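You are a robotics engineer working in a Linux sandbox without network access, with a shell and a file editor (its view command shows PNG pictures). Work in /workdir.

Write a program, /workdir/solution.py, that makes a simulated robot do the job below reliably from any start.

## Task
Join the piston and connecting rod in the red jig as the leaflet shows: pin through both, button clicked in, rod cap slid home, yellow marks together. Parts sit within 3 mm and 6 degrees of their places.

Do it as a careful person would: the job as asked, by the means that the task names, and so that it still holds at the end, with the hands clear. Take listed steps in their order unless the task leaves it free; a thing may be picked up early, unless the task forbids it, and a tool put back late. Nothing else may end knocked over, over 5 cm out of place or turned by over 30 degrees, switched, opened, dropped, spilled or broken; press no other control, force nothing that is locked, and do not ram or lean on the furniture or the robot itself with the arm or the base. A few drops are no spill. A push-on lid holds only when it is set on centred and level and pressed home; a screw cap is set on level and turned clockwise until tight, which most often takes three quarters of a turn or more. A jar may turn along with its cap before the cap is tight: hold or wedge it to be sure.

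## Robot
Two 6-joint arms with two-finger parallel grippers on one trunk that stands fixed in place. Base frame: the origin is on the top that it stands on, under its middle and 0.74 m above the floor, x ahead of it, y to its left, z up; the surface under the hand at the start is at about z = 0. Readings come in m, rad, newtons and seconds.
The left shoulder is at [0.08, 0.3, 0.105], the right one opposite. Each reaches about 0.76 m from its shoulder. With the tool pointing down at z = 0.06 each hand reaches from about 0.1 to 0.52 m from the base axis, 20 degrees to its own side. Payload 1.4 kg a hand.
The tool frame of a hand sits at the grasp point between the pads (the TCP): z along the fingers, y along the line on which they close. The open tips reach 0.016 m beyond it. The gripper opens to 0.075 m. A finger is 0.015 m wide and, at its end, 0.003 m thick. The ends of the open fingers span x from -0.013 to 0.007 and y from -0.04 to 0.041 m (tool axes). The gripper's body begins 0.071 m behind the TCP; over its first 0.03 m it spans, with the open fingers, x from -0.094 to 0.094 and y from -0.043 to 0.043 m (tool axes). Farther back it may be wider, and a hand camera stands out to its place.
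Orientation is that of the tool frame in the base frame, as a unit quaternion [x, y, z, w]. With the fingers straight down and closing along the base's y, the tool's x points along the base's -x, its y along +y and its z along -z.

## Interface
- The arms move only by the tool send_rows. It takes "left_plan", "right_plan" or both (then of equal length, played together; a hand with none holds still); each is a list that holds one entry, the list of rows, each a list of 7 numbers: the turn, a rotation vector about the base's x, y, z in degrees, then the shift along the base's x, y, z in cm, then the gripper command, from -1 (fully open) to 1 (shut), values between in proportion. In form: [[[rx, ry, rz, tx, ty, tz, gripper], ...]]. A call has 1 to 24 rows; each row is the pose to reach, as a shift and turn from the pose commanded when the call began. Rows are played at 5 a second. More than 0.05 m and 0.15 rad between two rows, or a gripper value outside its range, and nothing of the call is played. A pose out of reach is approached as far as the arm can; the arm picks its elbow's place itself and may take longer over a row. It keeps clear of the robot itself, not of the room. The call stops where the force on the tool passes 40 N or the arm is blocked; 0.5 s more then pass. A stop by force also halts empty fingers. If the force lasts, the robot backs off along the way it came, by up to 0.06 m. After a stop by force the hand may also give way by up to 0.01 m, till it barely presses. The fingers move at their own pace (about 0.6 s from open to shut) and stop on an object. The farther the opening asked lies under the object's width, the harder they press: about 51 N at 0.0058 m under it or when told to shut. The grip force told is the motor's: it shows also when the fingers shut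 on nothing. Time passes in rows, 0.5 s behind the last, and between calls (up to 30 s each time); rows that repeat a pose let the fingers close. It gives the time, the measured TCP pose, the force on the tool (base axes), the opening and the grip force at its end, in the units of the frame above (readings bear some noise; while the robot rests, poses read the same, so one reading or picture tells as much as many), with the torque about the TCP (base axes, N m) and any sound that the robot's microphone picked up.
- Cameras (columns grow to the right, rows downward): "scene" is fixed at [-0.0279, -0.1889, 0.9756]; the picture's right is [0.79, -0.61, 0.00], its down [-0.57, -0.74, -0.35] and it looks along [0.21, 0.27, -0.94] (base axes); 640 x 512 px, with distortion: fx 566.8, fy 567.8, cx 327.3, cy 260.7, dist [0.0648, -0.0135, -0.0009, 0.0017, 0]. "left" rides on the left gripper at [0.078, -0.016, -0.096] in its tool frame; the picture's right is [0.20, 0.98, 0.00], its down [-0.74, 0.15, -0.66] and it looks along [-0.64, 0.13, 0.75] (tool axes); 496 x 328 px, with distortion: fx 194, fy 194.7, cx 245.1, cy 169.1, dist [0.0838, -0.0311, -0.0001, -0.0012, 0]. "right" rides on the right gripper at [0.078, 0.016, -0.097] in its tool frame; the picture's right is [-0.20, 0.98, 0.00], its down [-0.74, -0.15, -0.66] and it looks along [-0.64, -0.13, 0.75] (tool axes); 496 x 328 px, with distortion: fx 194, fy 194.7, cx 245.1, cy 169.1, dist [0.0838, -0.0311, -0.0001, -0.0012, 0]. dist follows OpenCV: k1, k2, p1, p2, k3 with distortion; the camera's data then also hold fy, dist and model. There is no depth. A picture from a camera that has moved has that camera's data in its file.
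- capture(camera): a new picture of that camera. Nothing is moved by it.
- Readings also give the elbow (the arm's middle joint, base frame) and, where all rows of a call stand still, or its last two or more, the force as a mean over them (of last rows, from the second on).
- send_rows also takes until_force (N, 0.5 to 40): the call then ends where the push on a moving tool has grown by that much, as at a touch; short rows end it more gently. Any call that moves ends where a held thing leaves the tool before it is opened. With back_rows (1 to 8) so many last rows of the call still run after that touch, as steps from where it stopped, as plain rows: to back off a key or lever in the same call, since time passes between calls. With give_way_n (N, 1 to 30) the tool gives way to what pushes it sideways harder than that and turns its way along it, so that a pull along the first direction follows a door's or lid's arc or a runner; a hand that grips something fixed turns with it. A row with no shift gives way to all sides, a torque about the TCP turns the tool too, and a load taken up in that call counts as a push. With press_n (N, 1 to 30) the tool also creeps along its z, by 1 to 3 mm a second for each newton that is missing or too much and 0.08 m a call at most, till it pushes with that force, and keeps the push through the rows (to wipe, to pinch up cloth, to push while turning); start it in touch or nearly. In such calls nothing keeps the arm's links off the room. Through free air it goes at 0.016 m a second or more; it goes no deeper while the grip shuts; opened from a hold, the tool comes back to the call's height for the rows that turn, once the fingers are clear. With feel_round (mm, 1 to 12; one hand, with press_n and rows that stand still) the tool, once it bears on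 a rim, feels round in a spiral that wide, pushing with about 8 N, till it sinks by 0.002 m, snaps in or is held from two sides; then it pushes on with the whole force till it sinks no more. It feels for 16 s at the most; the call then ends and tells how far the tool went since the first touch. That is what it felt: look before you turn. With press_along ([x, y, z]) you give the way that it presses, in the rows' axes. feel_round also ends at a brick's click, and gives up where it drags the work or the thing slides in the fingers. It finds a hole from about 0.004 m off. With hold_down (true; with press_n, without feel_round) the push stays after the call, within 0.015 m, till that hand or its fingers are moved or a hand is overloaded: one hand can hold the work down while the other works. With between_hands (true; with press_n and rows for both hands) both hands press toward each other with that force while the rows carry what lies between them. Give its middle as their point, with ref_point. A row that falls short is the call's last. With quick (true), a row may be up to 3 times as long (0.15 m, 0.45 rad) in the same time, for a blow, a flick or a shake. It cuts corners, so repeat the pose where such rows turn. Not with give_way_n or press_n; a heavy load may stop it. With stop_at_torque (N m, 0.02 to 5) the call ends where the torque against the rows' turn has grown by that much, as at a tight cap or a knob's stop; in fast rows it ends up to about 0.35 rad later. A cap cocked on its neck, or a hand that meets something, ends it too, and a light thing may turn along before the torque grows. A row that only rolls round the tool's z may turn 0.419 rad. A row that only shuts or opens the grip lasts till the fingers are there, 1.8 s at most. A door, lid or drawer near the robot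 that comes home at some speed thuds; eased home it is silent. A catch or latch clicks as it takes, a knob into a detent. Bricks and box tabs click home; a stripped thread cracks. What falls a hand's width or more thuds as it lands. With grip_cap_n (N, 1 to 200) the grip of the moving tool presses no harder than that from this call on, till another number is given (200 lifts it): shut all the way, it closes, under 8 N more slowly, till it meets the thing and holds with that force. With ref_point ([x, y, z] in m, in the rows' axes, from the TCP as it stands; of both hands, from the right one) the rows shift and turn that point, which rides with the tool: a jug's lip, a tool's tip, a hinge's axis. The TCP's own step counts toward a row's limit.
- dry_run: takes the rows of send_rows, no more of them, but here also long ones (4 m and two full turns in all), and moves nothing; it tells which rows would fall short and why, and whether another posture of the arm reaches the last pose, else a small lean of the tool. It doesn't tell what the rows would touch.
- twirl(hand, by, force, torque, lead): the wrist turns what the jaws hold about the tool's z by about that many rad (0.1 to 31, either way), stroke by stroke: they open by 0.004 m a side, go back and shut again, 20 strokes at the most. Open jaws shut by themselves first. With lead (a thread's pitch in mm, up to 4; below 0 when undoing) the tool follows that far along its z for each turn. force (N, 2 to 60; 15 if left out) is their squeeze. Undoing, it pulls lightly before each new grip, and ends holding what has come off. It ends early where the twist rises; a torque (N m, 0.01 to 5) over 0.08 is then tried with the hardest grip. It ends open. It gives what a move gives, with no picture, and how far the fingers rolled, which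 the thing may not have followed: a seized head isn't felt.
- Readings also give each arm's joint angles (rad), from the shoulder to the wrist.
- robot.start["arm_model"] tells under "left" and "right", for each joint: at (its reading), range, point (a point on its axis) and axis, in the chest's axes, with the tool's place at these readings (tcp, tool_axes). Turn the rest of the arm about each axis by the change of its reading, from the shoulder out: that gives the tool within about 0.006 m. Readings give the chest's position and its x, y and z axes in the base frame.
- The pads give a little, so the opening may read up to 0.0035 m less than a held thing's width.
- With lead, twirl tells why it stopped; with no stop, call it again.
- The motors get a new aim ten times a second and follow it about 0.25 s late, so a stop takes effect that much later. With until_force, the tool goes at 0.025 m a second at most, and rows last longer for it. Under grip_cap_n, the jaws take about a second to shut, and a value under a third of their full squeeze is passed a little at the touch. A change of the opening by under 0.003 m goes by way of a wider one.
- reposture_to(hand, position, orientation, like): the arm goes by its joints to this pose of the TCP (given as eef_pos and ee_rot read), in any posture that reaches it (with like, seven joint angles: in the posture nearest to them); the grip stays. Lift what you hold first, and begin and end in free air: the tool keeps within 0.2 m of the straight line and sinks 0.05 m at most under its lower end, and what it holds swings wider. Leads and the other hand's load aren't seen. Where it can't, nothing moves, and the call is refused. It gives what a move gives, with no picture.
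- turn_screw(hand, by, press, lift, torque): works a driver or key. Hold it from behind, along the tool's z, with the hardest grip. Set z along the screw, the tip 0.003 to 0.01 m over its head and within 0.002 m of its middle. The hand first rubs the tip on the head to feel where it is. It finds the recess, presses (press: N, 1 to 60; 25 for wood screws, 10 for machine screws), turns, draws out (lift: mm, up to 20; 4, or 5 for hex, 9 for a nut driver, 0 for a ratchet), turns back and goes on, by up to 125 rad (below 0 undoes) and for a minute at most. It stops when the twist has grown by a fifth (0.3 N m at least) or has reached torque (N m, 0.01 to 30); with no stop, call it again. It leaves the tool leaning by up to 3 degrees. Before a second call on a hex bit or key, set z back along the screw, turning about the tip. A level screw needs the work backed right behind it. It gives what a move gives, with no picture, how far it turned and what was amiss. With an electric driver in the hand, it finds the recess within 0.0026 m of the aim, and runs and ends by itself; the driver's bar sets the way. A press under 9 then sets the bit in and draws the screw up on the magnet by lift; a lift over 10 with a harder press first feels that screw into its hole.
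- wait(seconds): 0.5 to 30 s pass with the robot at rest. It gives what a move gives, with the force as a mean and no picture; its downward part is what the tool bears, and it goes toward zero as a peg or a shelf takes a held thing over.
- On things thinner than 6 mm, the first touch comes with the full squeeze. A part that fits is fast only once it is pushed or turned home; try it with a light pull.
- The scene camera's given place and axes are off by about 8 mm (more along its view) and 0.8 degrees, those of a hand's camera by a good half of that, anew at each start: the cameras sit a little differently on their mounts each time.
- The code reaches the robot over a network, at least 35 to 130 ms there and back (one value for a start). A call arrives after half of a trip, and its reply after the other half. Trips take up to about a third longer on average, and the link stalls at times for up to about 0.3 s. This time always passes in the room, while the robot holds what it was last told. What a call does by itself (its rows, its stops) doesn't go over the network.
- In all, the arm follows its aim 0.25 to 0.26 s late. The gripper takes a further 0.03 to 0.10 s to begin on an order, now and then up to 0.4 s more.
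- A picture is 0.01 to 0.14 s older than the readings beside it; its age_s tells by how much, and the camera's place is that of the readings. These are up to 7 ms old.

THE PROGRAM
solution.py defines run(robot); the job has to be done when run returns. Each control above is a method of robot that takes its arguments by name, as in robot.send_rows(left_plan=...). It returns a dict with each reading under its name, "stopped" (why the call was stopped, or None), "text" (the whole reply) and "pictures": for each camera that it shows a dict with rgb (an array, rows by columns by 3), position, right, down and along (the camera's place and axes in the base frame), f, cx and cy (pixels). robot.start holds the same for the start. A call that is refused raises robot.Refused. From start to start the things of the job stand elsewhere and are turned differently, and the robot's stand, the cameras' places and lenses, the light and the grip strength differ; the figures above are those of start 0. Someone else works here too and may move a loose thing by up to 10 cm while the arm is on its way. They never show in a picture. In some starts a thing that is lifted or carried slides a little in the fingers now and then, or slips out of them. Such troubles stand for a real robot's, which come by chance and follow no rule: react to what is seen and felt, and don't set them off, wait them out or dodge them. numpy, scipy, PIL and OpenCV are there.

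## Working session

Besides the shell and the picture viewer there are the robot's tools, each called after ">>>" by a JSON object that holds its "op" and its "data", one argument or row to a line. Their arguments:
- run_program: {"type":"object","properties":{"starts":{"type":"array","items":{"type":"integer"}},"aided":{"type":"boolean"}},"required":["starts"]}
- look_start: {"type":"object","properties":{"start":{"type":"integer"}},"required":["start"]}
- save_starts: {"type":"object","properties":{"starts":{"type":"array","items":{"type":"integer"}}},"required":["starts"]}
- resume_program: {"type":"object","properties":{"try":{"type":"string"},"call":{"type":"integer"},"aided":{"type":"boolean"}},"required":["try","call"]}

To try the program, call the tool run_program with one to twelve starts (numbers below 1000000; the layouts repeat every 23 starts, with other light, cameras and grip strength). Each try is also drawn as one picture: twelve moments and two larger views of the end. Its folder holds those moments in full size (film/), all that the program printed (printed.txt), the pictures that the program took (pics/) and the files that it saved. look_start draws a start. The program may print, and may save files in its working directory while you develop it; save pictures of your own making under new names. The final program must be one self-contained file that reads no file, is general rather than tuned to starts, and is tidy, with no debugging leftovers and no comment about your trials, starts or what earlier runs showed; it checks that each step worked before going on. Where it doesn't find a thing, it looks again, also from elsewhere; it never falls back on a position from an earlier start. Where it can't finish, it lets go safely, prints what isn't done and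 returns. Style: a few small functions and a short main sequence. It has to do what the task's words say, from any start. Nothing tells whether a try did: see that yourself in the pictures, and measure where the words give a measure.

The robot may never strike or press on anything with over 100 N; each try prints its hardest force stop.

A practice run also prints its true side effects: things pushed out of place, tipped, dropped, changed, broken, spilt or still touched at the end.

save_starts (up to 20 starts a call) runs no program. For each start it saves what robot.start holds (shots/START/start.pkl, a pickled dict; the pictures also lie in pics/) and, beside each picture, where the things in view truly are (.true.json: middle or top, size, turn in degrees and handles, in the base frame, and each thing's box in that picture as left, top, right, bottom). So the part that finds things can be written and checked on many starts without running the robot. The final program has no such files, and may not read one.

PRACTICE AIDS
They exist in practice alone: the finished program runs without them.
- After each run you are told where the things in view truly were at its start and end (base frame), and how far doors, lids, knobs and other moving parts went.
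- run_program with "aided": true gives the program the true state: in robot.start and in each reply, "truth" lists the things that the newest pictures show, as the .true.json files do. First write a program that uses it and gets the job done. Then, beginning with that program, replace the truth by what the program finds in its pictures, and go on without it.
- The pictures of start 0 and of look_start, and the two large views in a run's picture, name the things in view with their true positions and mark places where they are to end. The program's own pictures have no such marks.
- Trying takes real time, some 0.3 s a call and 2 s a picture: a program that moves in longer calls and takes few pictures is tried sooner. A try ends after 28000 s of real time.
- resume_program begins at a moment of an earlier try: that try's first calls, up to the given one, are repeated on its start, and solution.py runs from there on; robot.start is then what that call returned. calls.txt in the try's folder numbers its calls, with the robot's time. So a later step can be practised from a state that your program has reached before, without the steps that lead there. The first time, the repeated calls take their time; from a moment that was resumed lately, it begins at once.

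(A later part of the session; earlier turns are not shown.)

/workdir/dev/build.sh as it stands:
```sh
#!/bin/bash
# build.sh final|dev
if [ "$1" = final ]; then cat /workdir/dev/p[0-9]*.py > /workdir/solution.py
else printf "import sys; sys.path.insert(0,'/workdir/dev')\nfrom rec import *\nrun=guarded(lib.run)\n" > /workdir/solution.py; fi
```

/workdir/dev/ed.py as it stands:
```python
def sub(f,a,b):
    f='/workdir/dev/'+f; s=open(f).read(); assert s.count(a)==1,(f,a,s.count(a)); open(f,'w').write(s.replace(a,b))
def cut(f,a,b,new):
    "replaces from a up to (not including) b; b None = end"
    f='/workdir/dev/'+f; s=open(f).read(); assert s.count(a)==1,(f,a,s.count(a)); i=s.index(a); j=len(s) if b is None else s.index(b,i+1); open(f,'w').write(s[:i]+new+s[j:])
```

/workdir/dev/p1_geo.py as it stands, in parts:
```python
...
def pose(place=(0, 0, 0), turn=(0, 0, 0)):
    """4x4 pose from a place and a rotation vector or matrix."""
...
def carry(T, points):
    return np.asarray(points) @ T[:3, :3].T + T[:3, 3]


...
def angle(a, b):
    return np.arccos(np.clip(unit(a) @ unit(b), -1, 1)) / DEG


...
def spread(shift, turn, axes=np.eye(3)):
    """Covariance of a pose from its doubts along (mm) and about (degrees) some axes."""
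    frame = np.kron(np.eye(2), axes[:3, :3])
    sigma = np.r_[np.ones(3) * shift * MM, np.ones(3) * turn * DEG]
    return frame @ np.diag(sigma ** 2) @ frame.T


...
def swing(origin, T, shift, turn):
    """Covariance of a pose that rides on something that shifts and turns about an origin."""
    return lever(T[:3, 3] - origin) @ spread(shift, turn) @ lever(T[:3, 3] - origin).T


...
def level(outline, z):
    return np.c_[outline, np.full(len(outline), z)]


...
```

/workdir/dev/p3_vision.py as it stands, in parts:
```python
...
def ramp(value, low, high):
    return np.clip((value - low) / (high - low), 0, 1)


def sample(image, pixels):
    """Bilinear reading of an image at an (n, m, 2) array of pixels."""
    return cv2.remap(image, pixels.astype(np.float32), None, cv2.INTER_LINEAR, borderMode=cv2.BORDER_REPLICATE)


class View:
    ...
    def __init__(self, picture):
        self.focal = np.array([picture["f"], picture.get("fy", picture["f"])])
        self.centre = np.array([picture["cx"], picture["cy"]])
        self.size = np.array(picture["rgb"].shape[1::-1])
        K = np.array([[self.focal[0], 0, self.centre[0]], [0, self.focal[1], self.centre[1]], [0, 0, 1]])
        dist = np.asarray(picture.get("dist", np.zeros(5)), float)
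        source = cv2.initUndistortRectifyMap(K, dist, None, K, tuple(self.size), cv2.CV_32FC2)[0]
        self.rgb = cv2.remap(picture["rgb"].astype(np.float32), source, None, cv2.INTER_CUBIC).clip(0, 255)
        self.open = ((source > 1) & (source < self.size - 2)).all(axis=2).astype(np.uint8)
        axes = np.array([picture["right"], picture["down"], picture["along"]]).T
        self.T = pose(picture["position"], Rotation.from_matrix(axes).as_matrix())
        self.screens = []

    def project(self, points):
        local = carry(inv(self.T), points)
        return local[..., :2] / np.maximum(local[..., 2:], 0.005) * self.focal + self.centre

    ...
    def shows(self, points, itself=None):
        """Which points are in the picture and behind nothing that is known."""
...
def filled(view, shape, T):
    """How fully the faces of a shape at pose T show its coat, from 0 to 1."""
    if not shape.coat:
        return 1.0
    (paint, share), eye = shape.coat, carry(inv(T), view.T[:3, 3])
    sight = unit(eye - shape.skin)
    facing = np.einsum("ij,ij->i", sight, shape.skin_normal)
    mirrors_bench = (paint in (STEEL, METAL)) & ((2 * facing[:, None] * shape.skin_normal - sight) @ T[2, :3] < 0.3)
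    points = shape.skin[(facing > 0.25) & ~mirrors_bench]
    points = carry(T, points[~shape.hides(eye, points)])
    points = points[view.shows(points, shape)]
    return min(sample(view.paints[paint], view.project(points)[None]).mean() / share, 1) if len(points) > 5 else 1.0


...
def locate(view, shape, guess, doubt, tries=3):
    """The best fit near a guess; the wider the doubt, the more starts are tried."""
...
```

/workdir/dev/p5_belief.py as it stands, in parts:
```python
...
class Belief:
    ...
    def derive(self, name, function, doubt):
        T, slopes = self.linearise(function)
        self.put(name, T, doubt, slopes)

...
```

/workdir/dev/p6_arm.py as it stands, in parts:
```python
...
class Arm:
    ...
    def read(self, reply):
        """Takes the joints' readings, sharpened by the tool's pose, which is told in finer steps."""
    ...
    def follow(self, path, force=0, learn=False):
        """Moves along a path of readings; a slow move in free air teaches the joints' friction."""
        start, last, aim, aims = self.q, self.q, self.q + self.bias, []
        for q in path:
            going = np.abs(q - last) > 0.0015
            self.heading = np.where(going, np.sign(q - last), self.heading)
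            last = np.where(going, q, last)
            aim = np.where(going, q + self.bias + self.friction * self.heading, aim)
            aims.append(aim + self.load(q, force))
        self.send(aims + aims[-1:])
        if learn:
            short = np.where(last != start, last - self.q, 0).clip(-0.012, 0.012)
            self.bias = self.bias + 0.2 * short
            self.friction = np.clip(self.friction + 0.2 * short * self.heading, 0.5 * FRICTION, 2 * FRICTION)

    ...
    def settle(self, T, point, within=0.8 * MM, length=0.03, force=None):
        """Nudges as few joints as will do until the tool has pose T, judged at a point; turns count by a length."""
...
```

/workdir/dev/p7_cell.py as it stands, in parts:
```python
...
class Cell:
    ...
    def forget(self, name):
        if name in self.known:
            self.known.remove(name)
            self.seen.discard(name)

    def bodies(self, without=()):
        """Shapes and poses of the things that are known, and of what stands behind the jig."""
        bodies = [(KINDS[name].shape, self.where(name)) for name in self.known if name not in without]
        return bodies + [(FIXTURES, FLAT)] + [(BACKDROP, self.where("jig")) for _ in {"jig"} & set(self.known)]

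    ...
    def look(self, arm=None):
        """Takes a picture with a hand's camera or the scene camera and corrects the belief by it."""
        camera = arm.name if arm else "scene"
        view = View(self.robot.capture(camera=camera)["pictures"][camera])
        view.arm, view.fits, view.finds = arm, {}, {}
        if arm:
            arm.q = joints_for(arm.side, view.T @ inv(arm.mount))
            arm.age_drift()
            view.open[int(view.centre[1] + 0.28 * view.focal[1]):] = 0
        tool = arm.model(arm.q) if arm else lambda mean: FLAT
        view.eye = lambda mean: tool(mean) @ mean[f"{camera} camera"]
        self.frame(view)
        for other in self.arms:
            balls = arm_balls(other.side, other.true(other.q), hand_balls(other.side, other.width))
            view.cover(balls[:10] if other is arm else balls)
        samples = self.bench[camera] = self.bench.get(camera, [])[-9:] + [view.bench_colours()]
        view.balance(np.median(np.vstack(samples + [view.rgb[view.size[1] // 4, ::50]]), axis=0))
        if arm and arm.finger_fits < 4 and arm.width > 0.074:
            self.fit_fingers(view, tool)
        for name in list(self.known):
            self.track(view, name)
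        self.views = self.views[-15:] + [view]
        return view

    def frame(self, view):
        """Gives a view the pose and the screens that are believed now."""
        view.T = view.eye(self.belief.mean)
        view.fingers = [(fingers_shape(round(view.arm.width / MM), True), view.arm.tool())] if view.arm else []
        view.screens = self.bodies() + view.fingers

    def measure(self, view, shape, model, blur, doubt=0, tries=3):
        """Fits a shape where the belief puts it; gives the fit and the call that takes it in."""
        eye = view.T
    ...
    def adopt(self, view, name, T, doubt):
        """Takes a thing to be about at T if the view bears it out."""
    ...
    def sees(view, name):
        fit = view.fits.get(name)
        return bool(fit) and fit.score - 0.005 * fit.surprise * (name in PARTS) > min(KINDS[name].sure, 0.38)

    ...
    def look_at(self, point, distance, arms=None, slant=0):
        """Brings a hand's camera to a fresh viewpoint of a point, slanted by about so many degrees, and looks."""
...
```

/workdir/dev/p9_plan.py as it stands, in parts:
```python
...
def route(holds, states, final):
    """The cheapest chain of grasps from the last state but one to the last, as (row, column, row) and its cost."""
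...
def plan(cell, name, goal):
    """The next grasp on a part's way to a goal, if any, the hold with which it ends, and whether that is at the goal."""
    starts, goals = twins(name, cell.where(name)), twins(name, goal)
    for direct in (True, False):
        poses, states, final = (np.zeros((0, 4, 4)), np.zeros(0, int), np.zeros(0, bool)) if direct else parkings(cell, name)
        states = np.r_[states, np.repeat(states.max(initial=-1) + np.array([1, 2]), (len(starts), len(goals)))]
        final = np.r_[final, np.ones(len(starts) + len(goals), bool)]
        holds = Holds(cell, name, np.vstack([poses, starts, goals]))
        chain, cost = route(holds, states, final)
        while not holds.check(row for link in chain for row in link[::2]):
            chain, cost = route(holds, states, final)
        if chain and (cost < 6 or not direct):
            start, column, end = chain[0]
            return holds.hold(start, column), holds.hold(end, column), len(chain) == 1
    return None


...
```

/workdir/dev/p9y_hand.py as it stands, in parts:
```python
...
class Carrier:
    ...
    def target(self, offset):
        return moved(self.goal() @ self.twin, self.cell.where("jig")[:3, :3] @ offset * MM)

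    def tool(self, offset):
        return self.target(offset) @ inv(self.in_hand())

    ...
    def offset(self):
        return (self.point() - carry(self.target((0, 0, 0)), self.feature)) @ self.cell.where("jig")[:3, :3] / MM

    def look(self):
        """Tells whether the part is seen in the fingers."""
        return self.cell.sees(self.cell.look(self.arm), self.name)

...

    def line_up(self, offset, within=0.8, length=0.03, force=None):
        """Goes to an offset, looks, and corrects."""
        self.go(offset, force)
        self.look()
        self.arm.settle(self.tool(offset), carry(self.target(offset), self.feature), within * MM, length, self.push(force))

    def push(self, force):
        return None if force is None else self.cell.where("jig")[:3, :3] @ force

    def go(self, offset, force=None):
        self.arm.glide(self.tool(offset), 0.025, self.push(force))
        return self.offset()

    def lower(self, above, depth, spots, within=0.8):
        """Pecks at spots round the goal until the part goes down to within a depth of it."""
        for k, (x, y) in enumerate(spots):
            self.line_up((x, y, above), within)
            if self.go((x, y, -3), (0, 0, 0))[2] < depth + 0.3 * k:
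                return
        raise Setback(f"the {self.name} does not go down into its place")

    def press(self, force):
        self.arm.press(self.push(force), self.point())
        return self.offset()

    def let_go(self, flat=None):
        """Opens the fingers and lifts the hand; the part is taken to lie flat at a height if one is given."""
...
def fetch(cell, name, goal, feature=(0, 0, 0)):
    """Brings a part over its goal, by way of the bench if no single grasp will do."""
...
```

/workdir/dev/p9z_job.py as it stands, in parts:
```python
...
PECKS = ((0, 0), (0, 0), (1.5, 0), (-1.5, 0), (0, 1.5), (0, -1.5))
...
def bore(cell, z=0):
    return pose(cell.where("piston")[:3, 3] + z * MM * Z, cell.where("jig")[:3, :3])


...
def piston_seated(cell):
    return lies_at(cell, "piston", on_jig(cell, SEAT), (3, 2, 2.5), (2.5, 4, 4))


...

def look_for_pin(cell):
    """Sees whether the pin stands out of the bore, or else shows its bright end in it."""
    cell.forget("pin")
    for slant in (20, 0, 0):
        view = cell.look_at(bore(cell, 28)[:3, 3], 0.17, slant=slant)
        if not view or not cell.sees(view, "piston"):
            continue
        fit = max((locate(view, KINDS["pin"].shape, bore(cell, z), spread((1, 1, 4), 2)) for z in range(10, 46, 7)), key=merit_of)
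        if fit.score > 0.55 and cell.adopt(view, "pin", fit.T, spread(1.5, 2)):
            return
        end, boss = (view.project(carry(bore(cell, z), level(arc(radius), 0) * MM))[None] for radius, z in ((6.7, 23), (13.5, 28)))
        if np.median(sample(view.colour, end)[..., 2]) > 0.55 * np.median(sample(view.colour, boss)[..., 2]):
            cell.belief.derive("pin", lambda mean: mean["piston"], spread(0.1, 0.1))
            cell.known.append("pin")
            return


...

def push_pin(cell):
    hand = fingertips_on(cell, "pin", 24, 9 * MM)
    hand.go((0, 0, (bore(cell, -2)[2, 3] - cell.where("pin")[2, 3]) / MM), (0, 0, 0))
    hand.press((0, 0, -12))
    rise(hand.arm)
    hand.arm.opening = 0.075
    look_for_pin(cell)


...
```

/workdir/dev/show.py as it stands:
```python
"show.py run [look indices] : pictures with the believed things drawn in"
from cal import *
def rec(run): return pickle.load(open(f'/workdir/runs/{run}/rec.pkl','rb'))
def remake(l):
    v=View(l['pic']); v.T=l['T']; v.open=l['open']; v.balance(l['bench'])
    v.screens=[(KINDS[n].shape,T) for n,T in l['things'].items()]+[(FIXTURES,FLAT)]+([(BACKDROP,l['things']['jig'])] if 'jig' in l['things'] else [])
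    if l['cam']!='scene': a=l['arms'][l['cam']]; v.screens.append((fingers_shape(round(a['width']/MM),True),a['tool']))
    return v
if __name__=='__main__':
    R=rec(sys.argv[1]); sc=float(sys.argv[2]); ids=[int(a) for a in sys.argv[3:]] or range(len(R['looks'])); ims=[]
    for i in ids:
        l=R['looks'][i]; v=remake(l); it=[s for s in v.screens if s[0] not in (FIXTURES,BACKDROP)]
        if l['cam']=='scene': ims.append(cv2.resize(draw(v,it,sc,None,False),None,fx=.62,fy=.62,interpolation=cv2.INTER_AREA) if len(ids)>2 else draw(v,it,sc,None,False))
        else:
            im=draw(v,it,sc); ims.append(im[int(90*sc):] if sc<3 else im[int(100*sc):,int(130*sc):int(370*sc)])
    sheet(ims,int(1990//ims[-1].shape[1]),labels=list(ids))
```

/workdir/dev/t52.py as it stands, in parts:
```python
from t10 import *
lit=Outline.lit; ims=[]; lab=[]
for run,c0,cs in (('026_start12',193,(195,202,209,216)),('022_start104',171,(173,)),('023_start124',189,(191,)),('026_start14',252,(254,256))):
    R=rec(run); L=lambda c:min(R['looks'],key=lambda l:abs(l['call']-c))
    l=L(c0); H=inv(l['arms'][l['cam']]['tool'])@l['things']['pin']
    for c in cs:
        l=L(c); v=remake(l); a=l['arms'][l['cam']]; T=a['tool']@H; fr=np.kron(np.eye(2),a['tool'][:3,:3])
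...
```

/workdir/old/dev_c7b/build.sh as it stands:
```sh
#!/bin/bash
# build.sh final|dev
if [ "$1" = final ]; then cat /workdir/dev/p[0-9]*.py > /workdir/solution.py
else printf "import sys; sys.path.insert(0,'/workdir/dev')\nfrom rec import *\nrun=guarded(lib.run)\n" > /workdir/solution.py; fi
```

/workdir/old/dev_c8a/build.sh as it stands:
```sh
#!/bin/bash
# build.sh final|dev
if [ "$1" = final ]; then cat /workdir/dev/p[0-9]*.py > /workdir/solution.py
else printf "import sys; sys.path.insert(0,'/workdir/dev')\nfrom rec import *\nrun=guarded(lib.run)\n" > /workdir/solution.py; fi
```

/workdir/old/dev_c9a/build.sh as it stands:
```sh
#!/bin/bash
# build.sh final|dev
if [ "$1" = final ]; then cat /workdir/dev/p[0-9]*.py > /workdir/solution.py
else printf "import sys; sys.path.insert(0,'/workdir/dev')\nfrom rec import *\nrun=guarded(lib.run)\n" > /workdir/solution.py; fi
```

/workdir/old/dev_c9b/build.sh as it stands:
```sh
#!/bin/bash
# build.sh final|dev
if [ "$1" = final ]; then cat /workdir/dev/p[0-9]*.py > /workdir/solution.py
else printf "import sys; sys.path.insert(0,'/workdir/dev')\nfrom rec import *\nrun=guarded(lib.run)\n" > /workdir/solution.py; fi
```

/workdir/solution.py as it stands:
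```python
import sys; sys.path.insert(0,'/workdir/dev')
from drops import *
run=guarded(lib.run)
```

View /workdir/v/a.png

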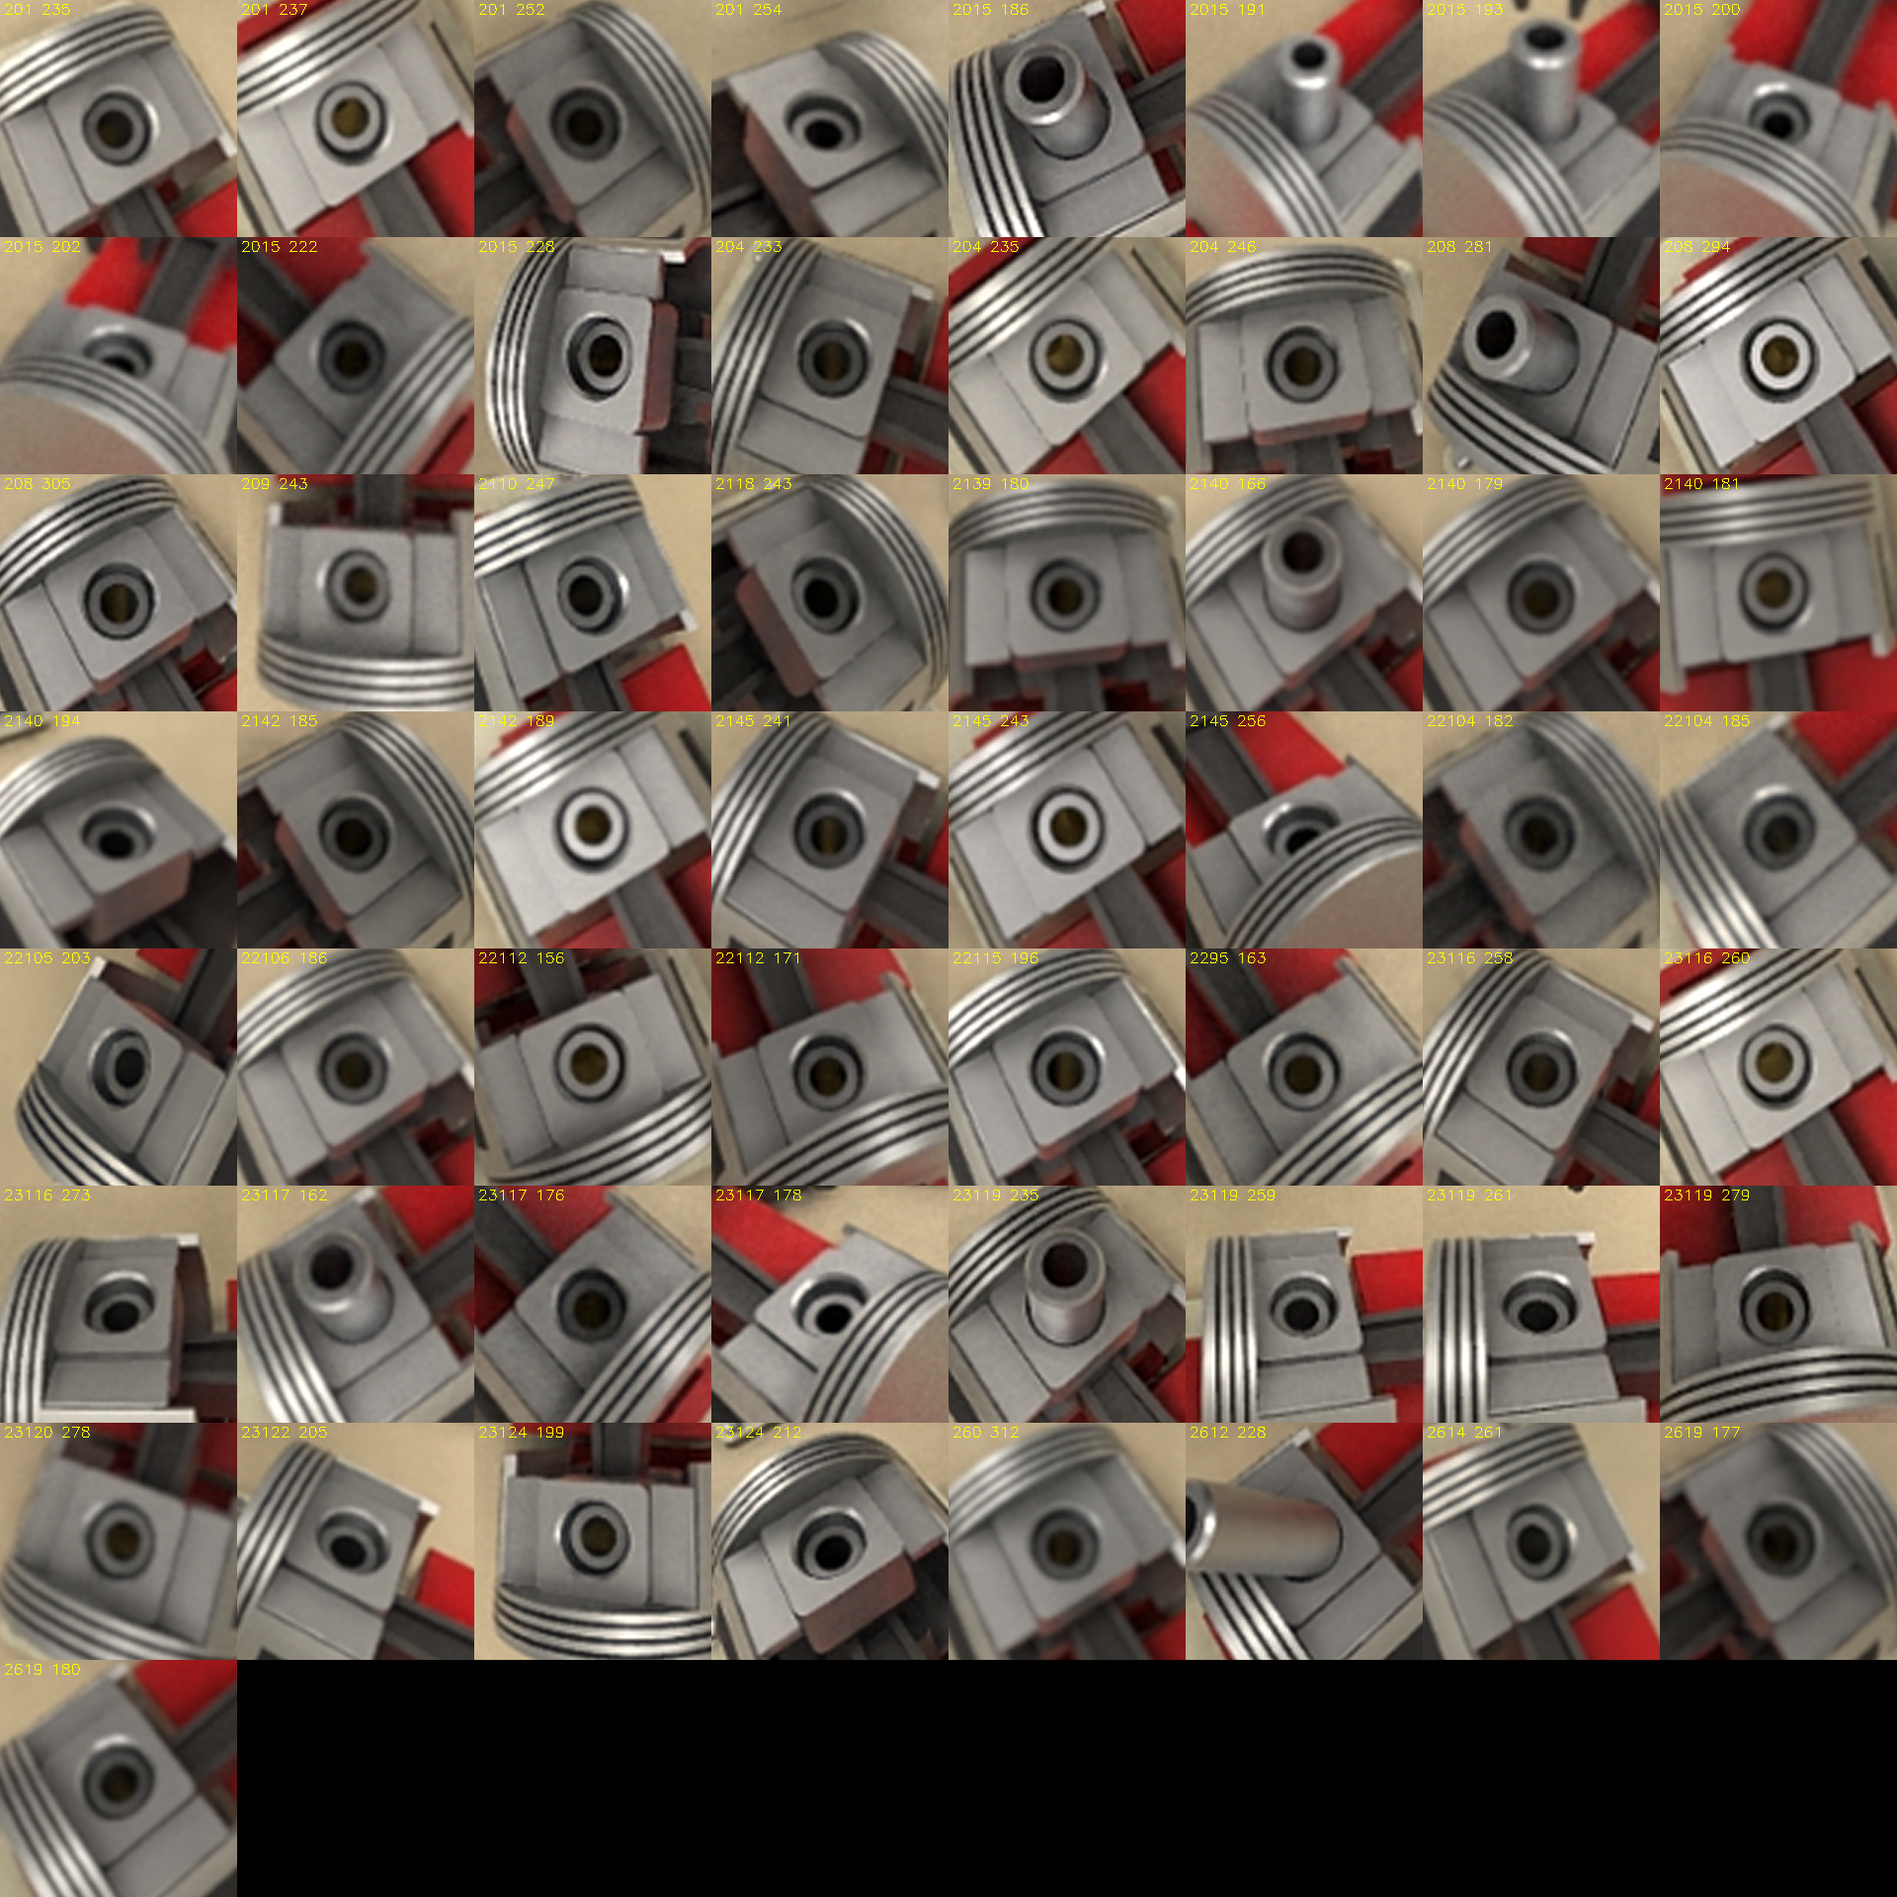

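```bash
cd /workdir/dev; cat > t55.py <<'EOF'
"empty bore: ring and centre brightness, pin scores"
from t10 import *
import glob,re,lib
rows=[]
for pat in sys.argv[1:]:
  for d in sorted(glob.glob(f'/workdir/runs/{pat}*')):
    run=os.path.basename(d)
    try: R=rec(run)
    except Exception: continue
    txt=open(d+'/notes.txt').read().split('STEP ')
    calls=[]
    for s in txt:
        if s.startswith(('slide_rod','seat_piston')) and 'let_go' in s: calls+=[int(c) for c in re.findall(r'^look \d+ \w+ c(\d+)',s.rsplit('let_go',1)[1],re.M)]
    for l in R['looks']:
        if l['call'] not in calls or 'piston' not in l['things']: continue
        l['things'].pop('pin',None); v=remake(l); J,P=l['things']['jig'],l['things']['piston']
        B=lambda z:pose(P[:3,3]+z*MM*Z,J[:3,:3])
        if np.linalg.norm(carry(inv(J),P[:3,3])-(-.027,0,.051))>.004 or not v.shows(carry(B(29),level(arc(13),0)*MM)).all(): continue
        m=[np.median(sample(v.colour,v.project(carry(B(z),level(arc(r),0)*MM))[None])[...,2]) for r,z in((2.5,23),(6.7,23),(13.5,28))]
        up=max((locate(v,KINDS['pin'].shape,B(z),spread((1,1,4),2)) for z in range(10,46,7)),key=merit_of)
        ck=locate(v,KINDS['pin'].shape,B(47),swing(B(26)[:3,3],B(47),1.5,(15,15,1)),10)
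        rows.append((angle(v.T[:3,3]-P[:3,3],Z),m[0]/m[1],m[1]/m[2],up.score,ck.score))
        if m[1]>max(1.7*m[0],.3*m[2]) or max(up.score,ck.score)>.48: print(run,l['call'],np.round(rows[-1],2))
rows=np.array(rows); print(len(rows))
for lo,hi in((0,12),(12,25),(25,38),(38,90)):
    r=rows[(rows[:,0]>lo)&(rows[:,0]<=hi)]; print(lo,hi,len(r),np.percentile(r[:,1:],[0,50,100],axis=0).round(2).T.tolist())
EOF
./r t55.py 021 022 023 026
```

```text
022_start115 81 [11.12  0.39  0.36  0.24  0.14]
023_start119 255 [32.35  0.05  0.74  0.38  0.44]
023_start119 257 [30.99  0.15  0.77  0.38  0.41]
026_start0 152 [10.85  0.39  0.38  0.18  0.17]
45
0 12 28 [[0.34, 0.55, 1.68], [0.06, 0.18, 0.38], [0.05, 0.15, 0.24], [0.09, 0.17, 0.3]]
12 25 11 [[0.22, 0.64, 2.4], [0.06, 0.2, 0.3], [0.13, 0.2, 0.28], [0.2, 0.25, 0.27]]
25 38 5 [[0.04, 0.15, 0.89], [0.09, 0.28, 0.77], [0.27, 0.36, 0.38], [0.19, 0.41, 0.47]]
38 90 1 [[0.42, 0.42, 0.42], [0.17, 0.17, 0.17], [0.3, 0.3, 0.3], [0.31, 0.31, 0.31]]
```

```bash
cd /workdir/dev; cat > /tmp/e2.py <<'EOF'
from ed import *
cut('p9z_job.py','def look_for_pin(cell):','def push_pin(cell):','''def shows_pin_end(cell, view):
    """Whether the bore shows a bright ring round a dark middle."""
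    circles = (carry(bore(cell, z), level(arc(radius), 0) * MM) for radius, z in ((2.5, 23), (6.7, 23), (13.5, 28)))
    hole, end, boss = (np.median(sample(view.colour, view.project(circle)[None])[..., 2]) for circle in circles)
    return end > max(2.5 * hole, 0.5 * boss)


def look_for_pin(cell):
    """Tells whether the pin stands out of the bore, shows its end in it, or leans in its mouth."""
    cell.forget("pin")
    shape = KINDS["pin"].shape
    for slant in (20, 0, 0):
        view = cell.look_at(bore(cell, 28)[:3, 3], 0.17, slant=slant)
        if not view or not cell.sees(view, "piston"):
            continue
        fits = [locate(view, shape, bore(cell, z), spread((1, 1, 4), 2)) for z in range(10, 46, 7)]
        if max(fits, key=merit_of).score < 0.55 and shows_pin_end(cell, view):
            cell.belief.derive("pin", lambda mean: mean["piston"], spread(0.1, 0.1))
            cell.known.append("pin")
            return True
        leaning = locate(view, shape, bore(cell, 47), swing(bore(cell, 26)[:3, 3], bore(cell, 47), 1.5, (15, 15, 1)), 10)
        fit = max(*fits, leaning, key=merit_of)
        if fit.score > 0.55 and cell.adopt(view, "pin", fit.T, spread(1.5, 2)):
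            return True
    return False


def insert_pin(cell):
    if "pin" not in cell.known and look_for_pin(cell):
        return
    hand = fetch(cell, "pin", lambda: bore(cell, 30), (0, 0, -24))
    hand.lower(28, 15, PECKS)
    if hand.offset()[2] > 2:
        hand.press((0, 0, -6))
    hand.let_go()
    look_for_pin(cell)


''')
sub('p9z_job.py','(3, 2, 2.5), (2.5, 4, 4))','(3, 3.5, 2.5), (2.5, 4, 4))')
sub('p3_vision.py','''        self.screens = []

    def project''','''        self.screens, self.held = [], None

    def project''')
sub('p3_vision.py','''    """How fully the faces of a shape at pose T show its coat, from 0 to 1."""
    if not shape.coat:
''','''    """How fully the faces of a shape at pose T show its coat, from 0 to 1; bright steel shows none in the hand's shade."""
    if not shape.coat or (shape is view.held and shape.coat[0] == STEEL):
''')
sub('p7_cell.py','''        view.screens = self.bodies() + view.fingers

    def measure''','''        view.screens = self.bodies() + view.fingers
        view.held = KINDS[view.arm.held].shape if view.arm and view.arm.held else None

    def measure''')
sub('show.py',"""    return v
""","""    if l['cam']!='scene' and a['held']: v.held=KINDS[a['held']].shape
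    return v
""")
EOF
./r /tmp/e2.py; ./r t52.py; cat > /tmp/b.py <<'EOF'
from t10 import *
import glob
B=[];F=[]
for d in sorted(glob.glob('/workdir/runs/02[2356]*')):
    R=rec(os.path.basename(d)); b=np.abs([m['bias'] for m in R['moves']])*1000
    print(os.path.basename(d),np.median(b,0).round(),b.max(0).round())
EOF
./r /tmp/b.py; grep -h -A1 -E "line_up\(\(.*,(28|10|13|12)\)," ../runs/02[0-6]*/notes.txt | grep -E "go\(\(.*,-3\)" | sed -E 's/.* at \[([^]]*)\].*/\1/' | awk '{r=sqrt($1*$1+$2*$2); print int(r)}' | sort -n | uniq -c
```

```text
026_start12 195 0 ['0.85/0', '0.85/0', '0.85/0'] as believed 0.77
026_start12 195 1 ['0.85/0', '0.85/0', '0.85/0'] as believed 0.72
026_start12 202 0 ['0.87/0', '0.87/0', '0.88/0'] as believed 0.63
026_start12 202 1 ['0.87/0', '0.87/0', '0.87/0'] as believed 0.57
026_start12 209 0 ['0.50/0', '0.77/2', '0.77/0'] as believed 0.63
026_start12 209 1 ['0.50/0', '0.77/2', '0.77/0'] as believed 0.57
026_start12 216 0 ['0.19/2', '0.52/14', '0.62/6'] as believed 0.25
026_start12 216 1 ['0.19/2', '0.52/14', '0.75/9'] as believed 0.25
022_start104 173 0 ['0.67/0', '0.68/0', '0.68/0'] as believed 0.67
022_start104 173 1 ['0.67/0', '0.68/0', '0.68/0'] as believed 0.67
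023_start124 191 0 ['0.63/0', '0.65/0', '0.65/1'] as believed 0.63
023_start124 191 1 ['0.63/0', '0.65/0', '0.65/0'] as believed 0.63
026_start14 254 0 ['0.72/0', '0.76/1', '0.78/1'] as believed 0.72
026_start14 254 1 ['0.72/0', '0.75/1', '0.78/1'] as believed 0.72
026_start14 256 0 ['0.73/0', '0.76/1', '0.78/1'] as believed 0.74
026_start14 256 1 ['0.73/0', '0.75/0', '0.76/0'] as believed 0.74
022_start104 [0. 3. 1. 1. 0. 0.] [2. 8. 5. 3. 3. 2.]
022_start105 [0. 2. 2. 1. 0. 1.] [1. 7. 8. 7. 4. 5.]
022_start106 [0. 2. 2. 0. 1. 1.] [1. 4. 7. 2. 6. 2.]
022_start112 [2. 3. 2. 1. 2. 2.] [ 3. 11.  4.  3.  3.  4.]
022_start115 [1. 1. 2. 1. 0. 1.] [ 2.  4.  6. 11.  2.  4.]
022_start95 [0. 2. 1. 1. 1. 0.] [ 1. 10.  4.  5.  3.  2.]
023_start116 [1. 2. 3. 1. 1. 1.] [ 4. 13.  6. 10.  8.  7.]
023_start117 [1. 1. 1. 1. 0. 1.] [2. 7. 5. 4. 4. 3.]
023_start119 [1. 1. 3. 1. 1. 1.] [3. 5. 8. 5. 2. 4.]
023_start120 [1. 2. 2. 1. 2. 2.] [21. 24. 11. 21. 15. 21.]
023_start122 [0. 2. 3. 1. 0. 1.] [2. 5. 5. 4. 2. 3.]
023_start124 [1. 3. 2. 1. 0. 1.] [ 2. 10.  8.  6.  2.  3.]
025_start10 [0. 1. 2. 2. 0. 0.] [2. 7. 6. 8. 4. 2.]
025_start13 [0. 0. 0. 0. 0. 0.] [1. 3. 4. 2. 1. 1.]
025_start18 [0. 0. 0. 0. 0. 0.] [1. 3. 3. 3. 1. 1.]
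025_start2 [0. 0. 1. 0. 0. 0.] [1. 2. 3. 2. 1. 1.]
025_start4 [1. 2. 3. 2. 0. 1.] [3. 5. 5. 3. 1. 4.]
025_start8 [1. 3. 2. 1. 1. 0.] [2. 7. 7. 5. 4. 1.]
026_start0 [2. 3. 2. 1. 1. 1.] [8. 8. 6. 5. 9. 7.]
026_start12 [1. 3. 2. 5. 2. 1.] [ 3. 10. 10. 72. 25. 11.]
026_start14 [1. 2. 3. 1. 0. 1.] [2. 7. 9. 8. 5. 4.]
026_start19 [1. 1. 2. 1. 0. 1.] [1. 9. 7. 3. 2. 3.]
026_start3 [1. 2. 3. 2. 1. 1.] [ 5.  8. 11. 16.  6.  8.]
026_start7 [0. 4. 1. 2. 0. 0.] [0. 4. 1. 2. 0. 0.]
     85 0
     69 1
     15 2
      1 3
      3 4
      1 6
      3 7
      2 8
      1 11
      1 13
      1 15
      2 17
      2 18
      1 19
      1 20
```

```bash
cd /workdir/dev; grep -A1 -E "line_up\(\(.*,(28|10|13|12)\)," ../runs/02[0-6]*/notes.txt | grep -E "go\(\(.*,-3\)" | awk '{s=$0; sub(/.* at \[/,"",s); sub(/\].*/,"",s); split(s,a," "); if (sqrt(a[1]*a[1]+a[2]*a[2])>2.6) print}' | sed 's#../runs/##; s#/notes.txt-##' | grep -v 026_start12 | cut -c1-130; grep -h -A1 -E "^  go\(\([-0-9.,]*,(28|10|13|12)\),None" ../runs/02[0-6]*/notes.txt | grep -c look; for p in "pin 28" "butt 10" "pist 13"; do set -- $p; grep -A1 -E "^  go\(\([-0-9.,]*,$2\),None" ../runs/02[0-6]*/notes.txt | grep look | awk -v p=$1 '{s=0; for(i=1;i<=NF;i++) if (index($i,p"=")==1) {split(substr($i,length(p)+2),a,"/"); s=a[1]-0.005*a[3]} if (s<0.38) print $1,$4,p,s}' | sed 's#../runs/##; s#/notes.txt-look##'; done
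```

```text
020_start9  go((0,0,-3),(0,0,0)) c237 at [-3.9  1.7  5.8] [0.6 0.6 0.3] F[-0.3  0.  10.3] w17.8 
021_start10  go((0,0,-3),(0,0,0)) c142 at [-2.7  0.2 -0. ] [0.4 0.6 0. ] F[ 0.1 -1.   3.2] w21.3 
021_start45  go((0,0,-3),(0,0,0)) c230 at [-1.3 -2.4 19.4] [ 1.3 -1.1  0.3] F[-1.2  0.3 24.5] w17.9 
022_start105  go((0,0,-3),(0,0,0)) c185 at [-8.  -2.6 22.9] [-1.5  4.4 -0.4] F[ 2.  -7.6 14.4] w17.5 
022_start105  go((0,0,-3),(0,0,0)) c191 at [-8.2 -3.7 23.4] [-1.4  4.3 -0.3] F[ 0.  -6.4 13.5] w17.5 
023_start119  go((0,0,-3),(0,0,0)) c97 at [-0.6 -3.3  3. ] [-0.6  0.   0.4] F[ 3.5 -0.4 11.3] w43.7 
023_start119  go((0,0,-3),(0,0,0)) c213 at [ 7.6  1.8 21.5] [ 3.2 -2.5 -0.2] F[-4.8  2.1 20.6] w17.8 
023_start119  go((0,0,-3),(0,0,0)) c218 at [ 9.6 11.6 21. ] [ 4.6 -2.8 -0.6] F[-2.2  2.2 16.6] w17.8 
023_start119  go((1.5,0,-3),(0,0,0)) c223 at [11.8  1.6 19.7] [ 2.6 -3.2 -0. ] F[-2.7  4.8 16.9] w17.8 
023_start119  go((-1.5,0,-3),(0,0,0)) c228 at [ 1.5 -2.2 10.6] [ 1.2 -0.9 -0. ] F[-3.1  2.1 12. ] w17.8 
024_start13  go((0,0,-3),(0,0,0)) c176 at [-5.8 -4.2 22. ] [-2.1  3.9 -0.7] F[ 3.4 -8.8 15.9] w17.4 
024_start13  go((0,0,-3),(0,0,0)) c183 at [-6.  -3.1 22. ] [-1.   3.7 -0.4] F[ 3.1 -8.2 15.6] w17.4 
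188
026_start12 c216 pin 0.18
026_start12 c243 butt 0.16
026_start12 c250 butt 0
```

```bash
cd /workdir/dev; cat > /tmp/e3.py <<'EOF'
from ed import *
cut('p9y_hand.py','    def line_up(self','    def push(self','''    def line_up(self, offset, within=0.8, length=0.03, force=None):
        """Goes to an offset, looks, and corrects; tells whether the part was seen."""
        self.go(offset, force)
        seen = self.look()
        self.arm.settle(self.tool(offset), carry(self.target(offset), self.feature), within * MM, length, self.push(force))
        return seen

''')
sub('p9y_hand.py','''            self.line_up((x, y, above), within)
            if self.go((x, y, -3), (0, 0, 0))[2] < depth + 0.3 * k:
                return
''','''            if not self.line_up((x, y, above), within) and k:
                break
            *aside, height = self.go((x, y, -3), (0, 0, 0))
            if height < depth + 0.3 * k and np.hypot(*aside) < 5:
                return
''')
sub('p6_arm.py','self.bias = self.bias + 0.2 * short','self.bias = np.clip(self.bias + 0.2 * short, -0.012, 0.012)')
sub('p9_plan.py','''        chain, cost = route(holds, states, final)
        while''','''        holds.costs[:len(poses)] += ramp(np.linalg.norm(poses[:, None, :2, 3], axis=2), 0.25, 0.13)
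        chain, cost = route(holds, states, final)
        while''')
EOF
./r /tmp/e3.py; cat t21.py | head -50; grep -h set_down ../runs/02[2-6]*/notes.txt | sed -E 's/.*at \[ *//; s/\].*//' | awk '{printf "%.2f ", sqrt($1*$1+$2*$2)}'
```

```text
"planner on the true layouts"
import lib
from t10 import *
def layout(s):
    st=pickle.load(open(f'/workdir/shots/{s}/start.pkl','rb'))
    class Rb: start=st; Refused=ValueError
    cell=Cell(Rb()); f='/workdir/dev/jigs/%d.npy'%s
    if not os.path.exists(f):
        J=None
        for g in sorted(glob.glob(f'/workdir/runs/*_start{s}/cp_*.pkl')):
            d=pickle.load(open(g,'rb'))
            if 'jig' in d['known']: J=d['belief'].mean['jig']
        if J is None:
            for g in sorted(glob.glob(f'/workdir/runs/01[5-9]_start{s}/rec.pkl')):
                L=pickle.load(open(g,'rb'))['looks']
                if L and 'jig' in L[-1]['things']: J=L[-1]['things']['jig']
        if J is None:
            v=View(st['pictures']['scene'])
            for n,sd in (('left',1),('right',-1)): v.cover(arm_balls(sd,np.array(st[n+'_joint angles'])[JOINTS],hand_balls(sd,.075)))
            v.screens=[(FIXTURES,FLAT)]; v.balance(np.median(v.bench_colours(),axis=0))
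            for r in search(v,'jig',.28*X,.36,3)[:1]:
                J=max((Fit(v,KINDS['jig'].shape,T,spread((10,10,.1),(.1,.1,2)),T) for T in [r.T@pose((x,0,0)) for x in np.linspace(-.05,.05,15)]),key=lambda f:f.merit).T
        np.save(f,J if J is not None else np.zeros((4,4)))
    J=np.load(f)
    if not J.any(): return None
    J=pose((*J[:2,3],0),np.arctan2(J[1,0],J[0,0])*Z); t=truths(s)
    def put(n,T): cell.belief.put(n,T,spread(1,1)); cell.known.append(n)
    put('jig',J)
    for n,(p,_,_) in FURNITURE.items(): put(n,J@pose(np.array(p)*MM))
    if 'leaflet' in t: x=t['leaflet']; L=pose((*x['centre'][:2],0),x['yaw']*DEG*Z)@pose((0,-.05,0)); cell.belief.mean['leaflet']=L
    for n in PARTS:
        x=t.get(NAMES[n])
        if not x: print(s,'no',n); continue
        A=spin(Z,x['yaw']+90*(n=='pin'))@spin(X if n=='piston' and x['centre'][2]>.03 else Y,x['tilt']*(x['tilt']>6)); T=resting(KINDS[n].shape,[A])[0]
        put(n,moved(T,(x['centre']-carry(T,KINDS[n].shape.middle))*(1,1,0)))
    cell.choose_rests(); return cell
if __name__=='__main__':
  for s in map(int,sys.argv[1:]):
    cell=layout(s)
    if not cell: print(s,'no jig'); continue
    J=cell.where('jig'); o=f'{s}: '
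    for n,g,fin in (('piston',(-28,0,50.5),(-31,0,50.5)),('rod',(20,0,50.3),(-31,0,50.3)),('pin',(-31,0,80.5),None),('button',(-31,0,84),(-31,0,81)),('cap',(159,0,50.3),(111,0,50.3))):
        if n not in cell.known: continue
        t0=time.time(); o+=f' | {n[:3]} '
        try:
            for k in range(5):
                a,b,done=plan(cell,n,J@pose(np.array(g)*MM)); le=lambda h:angle((h.pose@h.grip)[:3,2],-Z)
                o+=f"{a.arm.name[0].upper()}{le(a):.0f}/{le(b):.0f}"+(f"o{(min(a.opening,b.opening)-a.width)*1000:.0f}" if min(a.opening,b.opening)-a.width<.015 else '')+' '
                if done: break
                T=b.pose
0.49 0.15 0.49 0.55 0.55 0.55 0.16 0.30 0.52 0.16 0.16 0.16 0.44 0.16 0.44 0.44 0.44 0.53 0.27 0.49 0.51 0.51 0.15 0.15 0.15 0.43 0.39 0.53 0.54 0.52 0.16 0.38 0.50 0.51 0.46 0.63 0.46 0.17 0.14 0.43 0.48 0.31 0.31 0.34 0.42 0.49 0.48 0.29 0.16 0.38 0.15 0.58 0.58 0.54 0.44 0.52 0.23 0.52 0.15 0.15 0.15 0.17 0.49 
```

```bash
cd /workdir/dev; (timeout 560 ./r t21.py 0 1 2 3 4 5 6 7 8 9 10 > /tmp/a.txt 2>&1 & timeout 560 ./r t21.py 11 12 13 14 15 16 17 18 19 20 21 22 > /tmp/b.txt 2>&1; wait); cat /tmp/a.txt /tmp/b.txt | cut -c1-220
```

```text
0:  | pis L10/10 (0s) | rod L0/0 (0s) | pin L20/20 (1s) | but L10/10 (1s) | cap R0/0 (0s)
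1:  | pis L10/10 L10/10 (1s) | rod R10/10 (0s) | pin L0/0 L40/50 L10/10 (3s) | but R0/0 R30/40 L20/20 (4s) | cap R0/0 (0s)
2:  | pis L33/10 (0s) | rod R0/0 (0s) | pin R20/20 (0s) | but L10/10 (1s) | cap R0/0 R0/0 (1s)
3:  | pis L10/10 (0s) | rod L10/10 (0s) | pin R20/20 (0s) | but R20/20 (1s) | cap R0/0 (0s)
4:  | pis L2/40 L10/10 (1s) | rod L0/0 (0s) | pin L30/30 (2s) | but R0/0 L20/20 (3s) | cap L0/0 (0s)
5:  | pis L10/10 (0s) | rod L0/0 (0s) | pin R10/10 L20/20 (3s) | but R40/35 R30/40 L20/20 (4s) | cap R10/10 (0s)
6:  | pis L10/10 L10/10 (1s) | rod L10/10 (0s) | pin R30/30 (0s) | but R30/30 (3s) | cap L0/0 (1s)
7:  | pis L10/10 L10/10 (1s) | rod L0/0 (0s) | pin L30/30o12 (6s) | but L20/20o12 L20/20 (5s) | cap R0/0 (0s)
8:  | pis L8/20 L10/10 (1s) | rod R10/10 (0s) | pin L20/20 (0s) | but R30/30 (3s) | cap R0/0 (0s)
9:  | pis R20/20 (0s) | rod R0/0 (0s) | pin R0/0 R40/50 (4s) | but R40/35 R40/30 L20/20 (7s) | cap R30/30 R0/0 (1s)
10:  | pis L10/10 (0s) | rod L0/0 L10/10 (0s) | pin L10/10 L40/50 L10/10 (3s) | but R30/30 (2s) | cap R0/0 (0s)
11:  | pis L0/0 (0s) | rod R0/0 (0s) | pin R20/20 (0s) | but R20/20 (0s) | cap R10/10o12 R0/0 (1s)
12:  | pis L10/10 L10/10 (1s) | rod L10/10 (0s) | pin R30/30 (0s) | but L20/20 (1s) | cap R0/0 (0s)
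13:  | pis L20/20 (0s) | rod R0/0 (0s) | pin R40/50o12 R10/10 (2s) | but R10/10 (1s) | cap R0/0 (0s)
14:  | pis L0/0 L10/10 (1s) | rod L10/10 (0s) | pin L20/20 (0s) | but L10/10 (2s) | cap R0/0 (0s)
15:  | pis L10/10 (0s) | rod L0/0 (0s) | pin R0/0 L20/20 (5s) | but R7/20 R40/30 L20/20 (4s) | cap R0/0 (0s)
16:  | pis L18/10 (0s) | rod L0/0 (0s) | pin L20/20 (1s) | but L30/30 (2s) | cap L0/0 (1s)
17:  | pis L0/0 L10/10 (1s) | rod L0/0 (0s) | pin L20/20 (1s) | but L10/10 (1s) | cap R0/0o12 (1s)
18:  | pis L35/55 L50/40 (1s) | rod R10/10 (0s) | pin R30/30 (0s) | but R30/45 L40/30 L20/20 (4s) | cap R0/0 (0s)
19:  | pis L10/10 (0s) | rod L10/10 (0s) | pin R10/10 L20/20 (2s) | but L20/20 (1s) | cap R0/0 R0/0 (1s)
20:  | pis R10/10 (0s) | rod R0/0 (0s) | pin R30/30 (2s) | but R20/20 (3s) | cap R30/30o12 (0s)
21:  | pis L20/20 (0s) | rod L0/0 (0s) | pin L20/20 (0s) | but L20/20 (1s) | cap L0/0 L0/0 (1s)
22:  | pis L10/10 (0s) | rod L10/10 (0s) | pin R30/30 (0s) | but L0/0 (5s) | cap R20/20o7 R0/0 (1s)
```

```bash
cd /workdir; dev/build.sh dev; cat solution.py; mkdir -p old/dev_c10a; cp dev/p[0-9]*.py old/dev_c10a/
```

```text
import sys; sys.path.insert(0,'/workdir/dev')
from rec import *
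run=guarded(lib.run)
```

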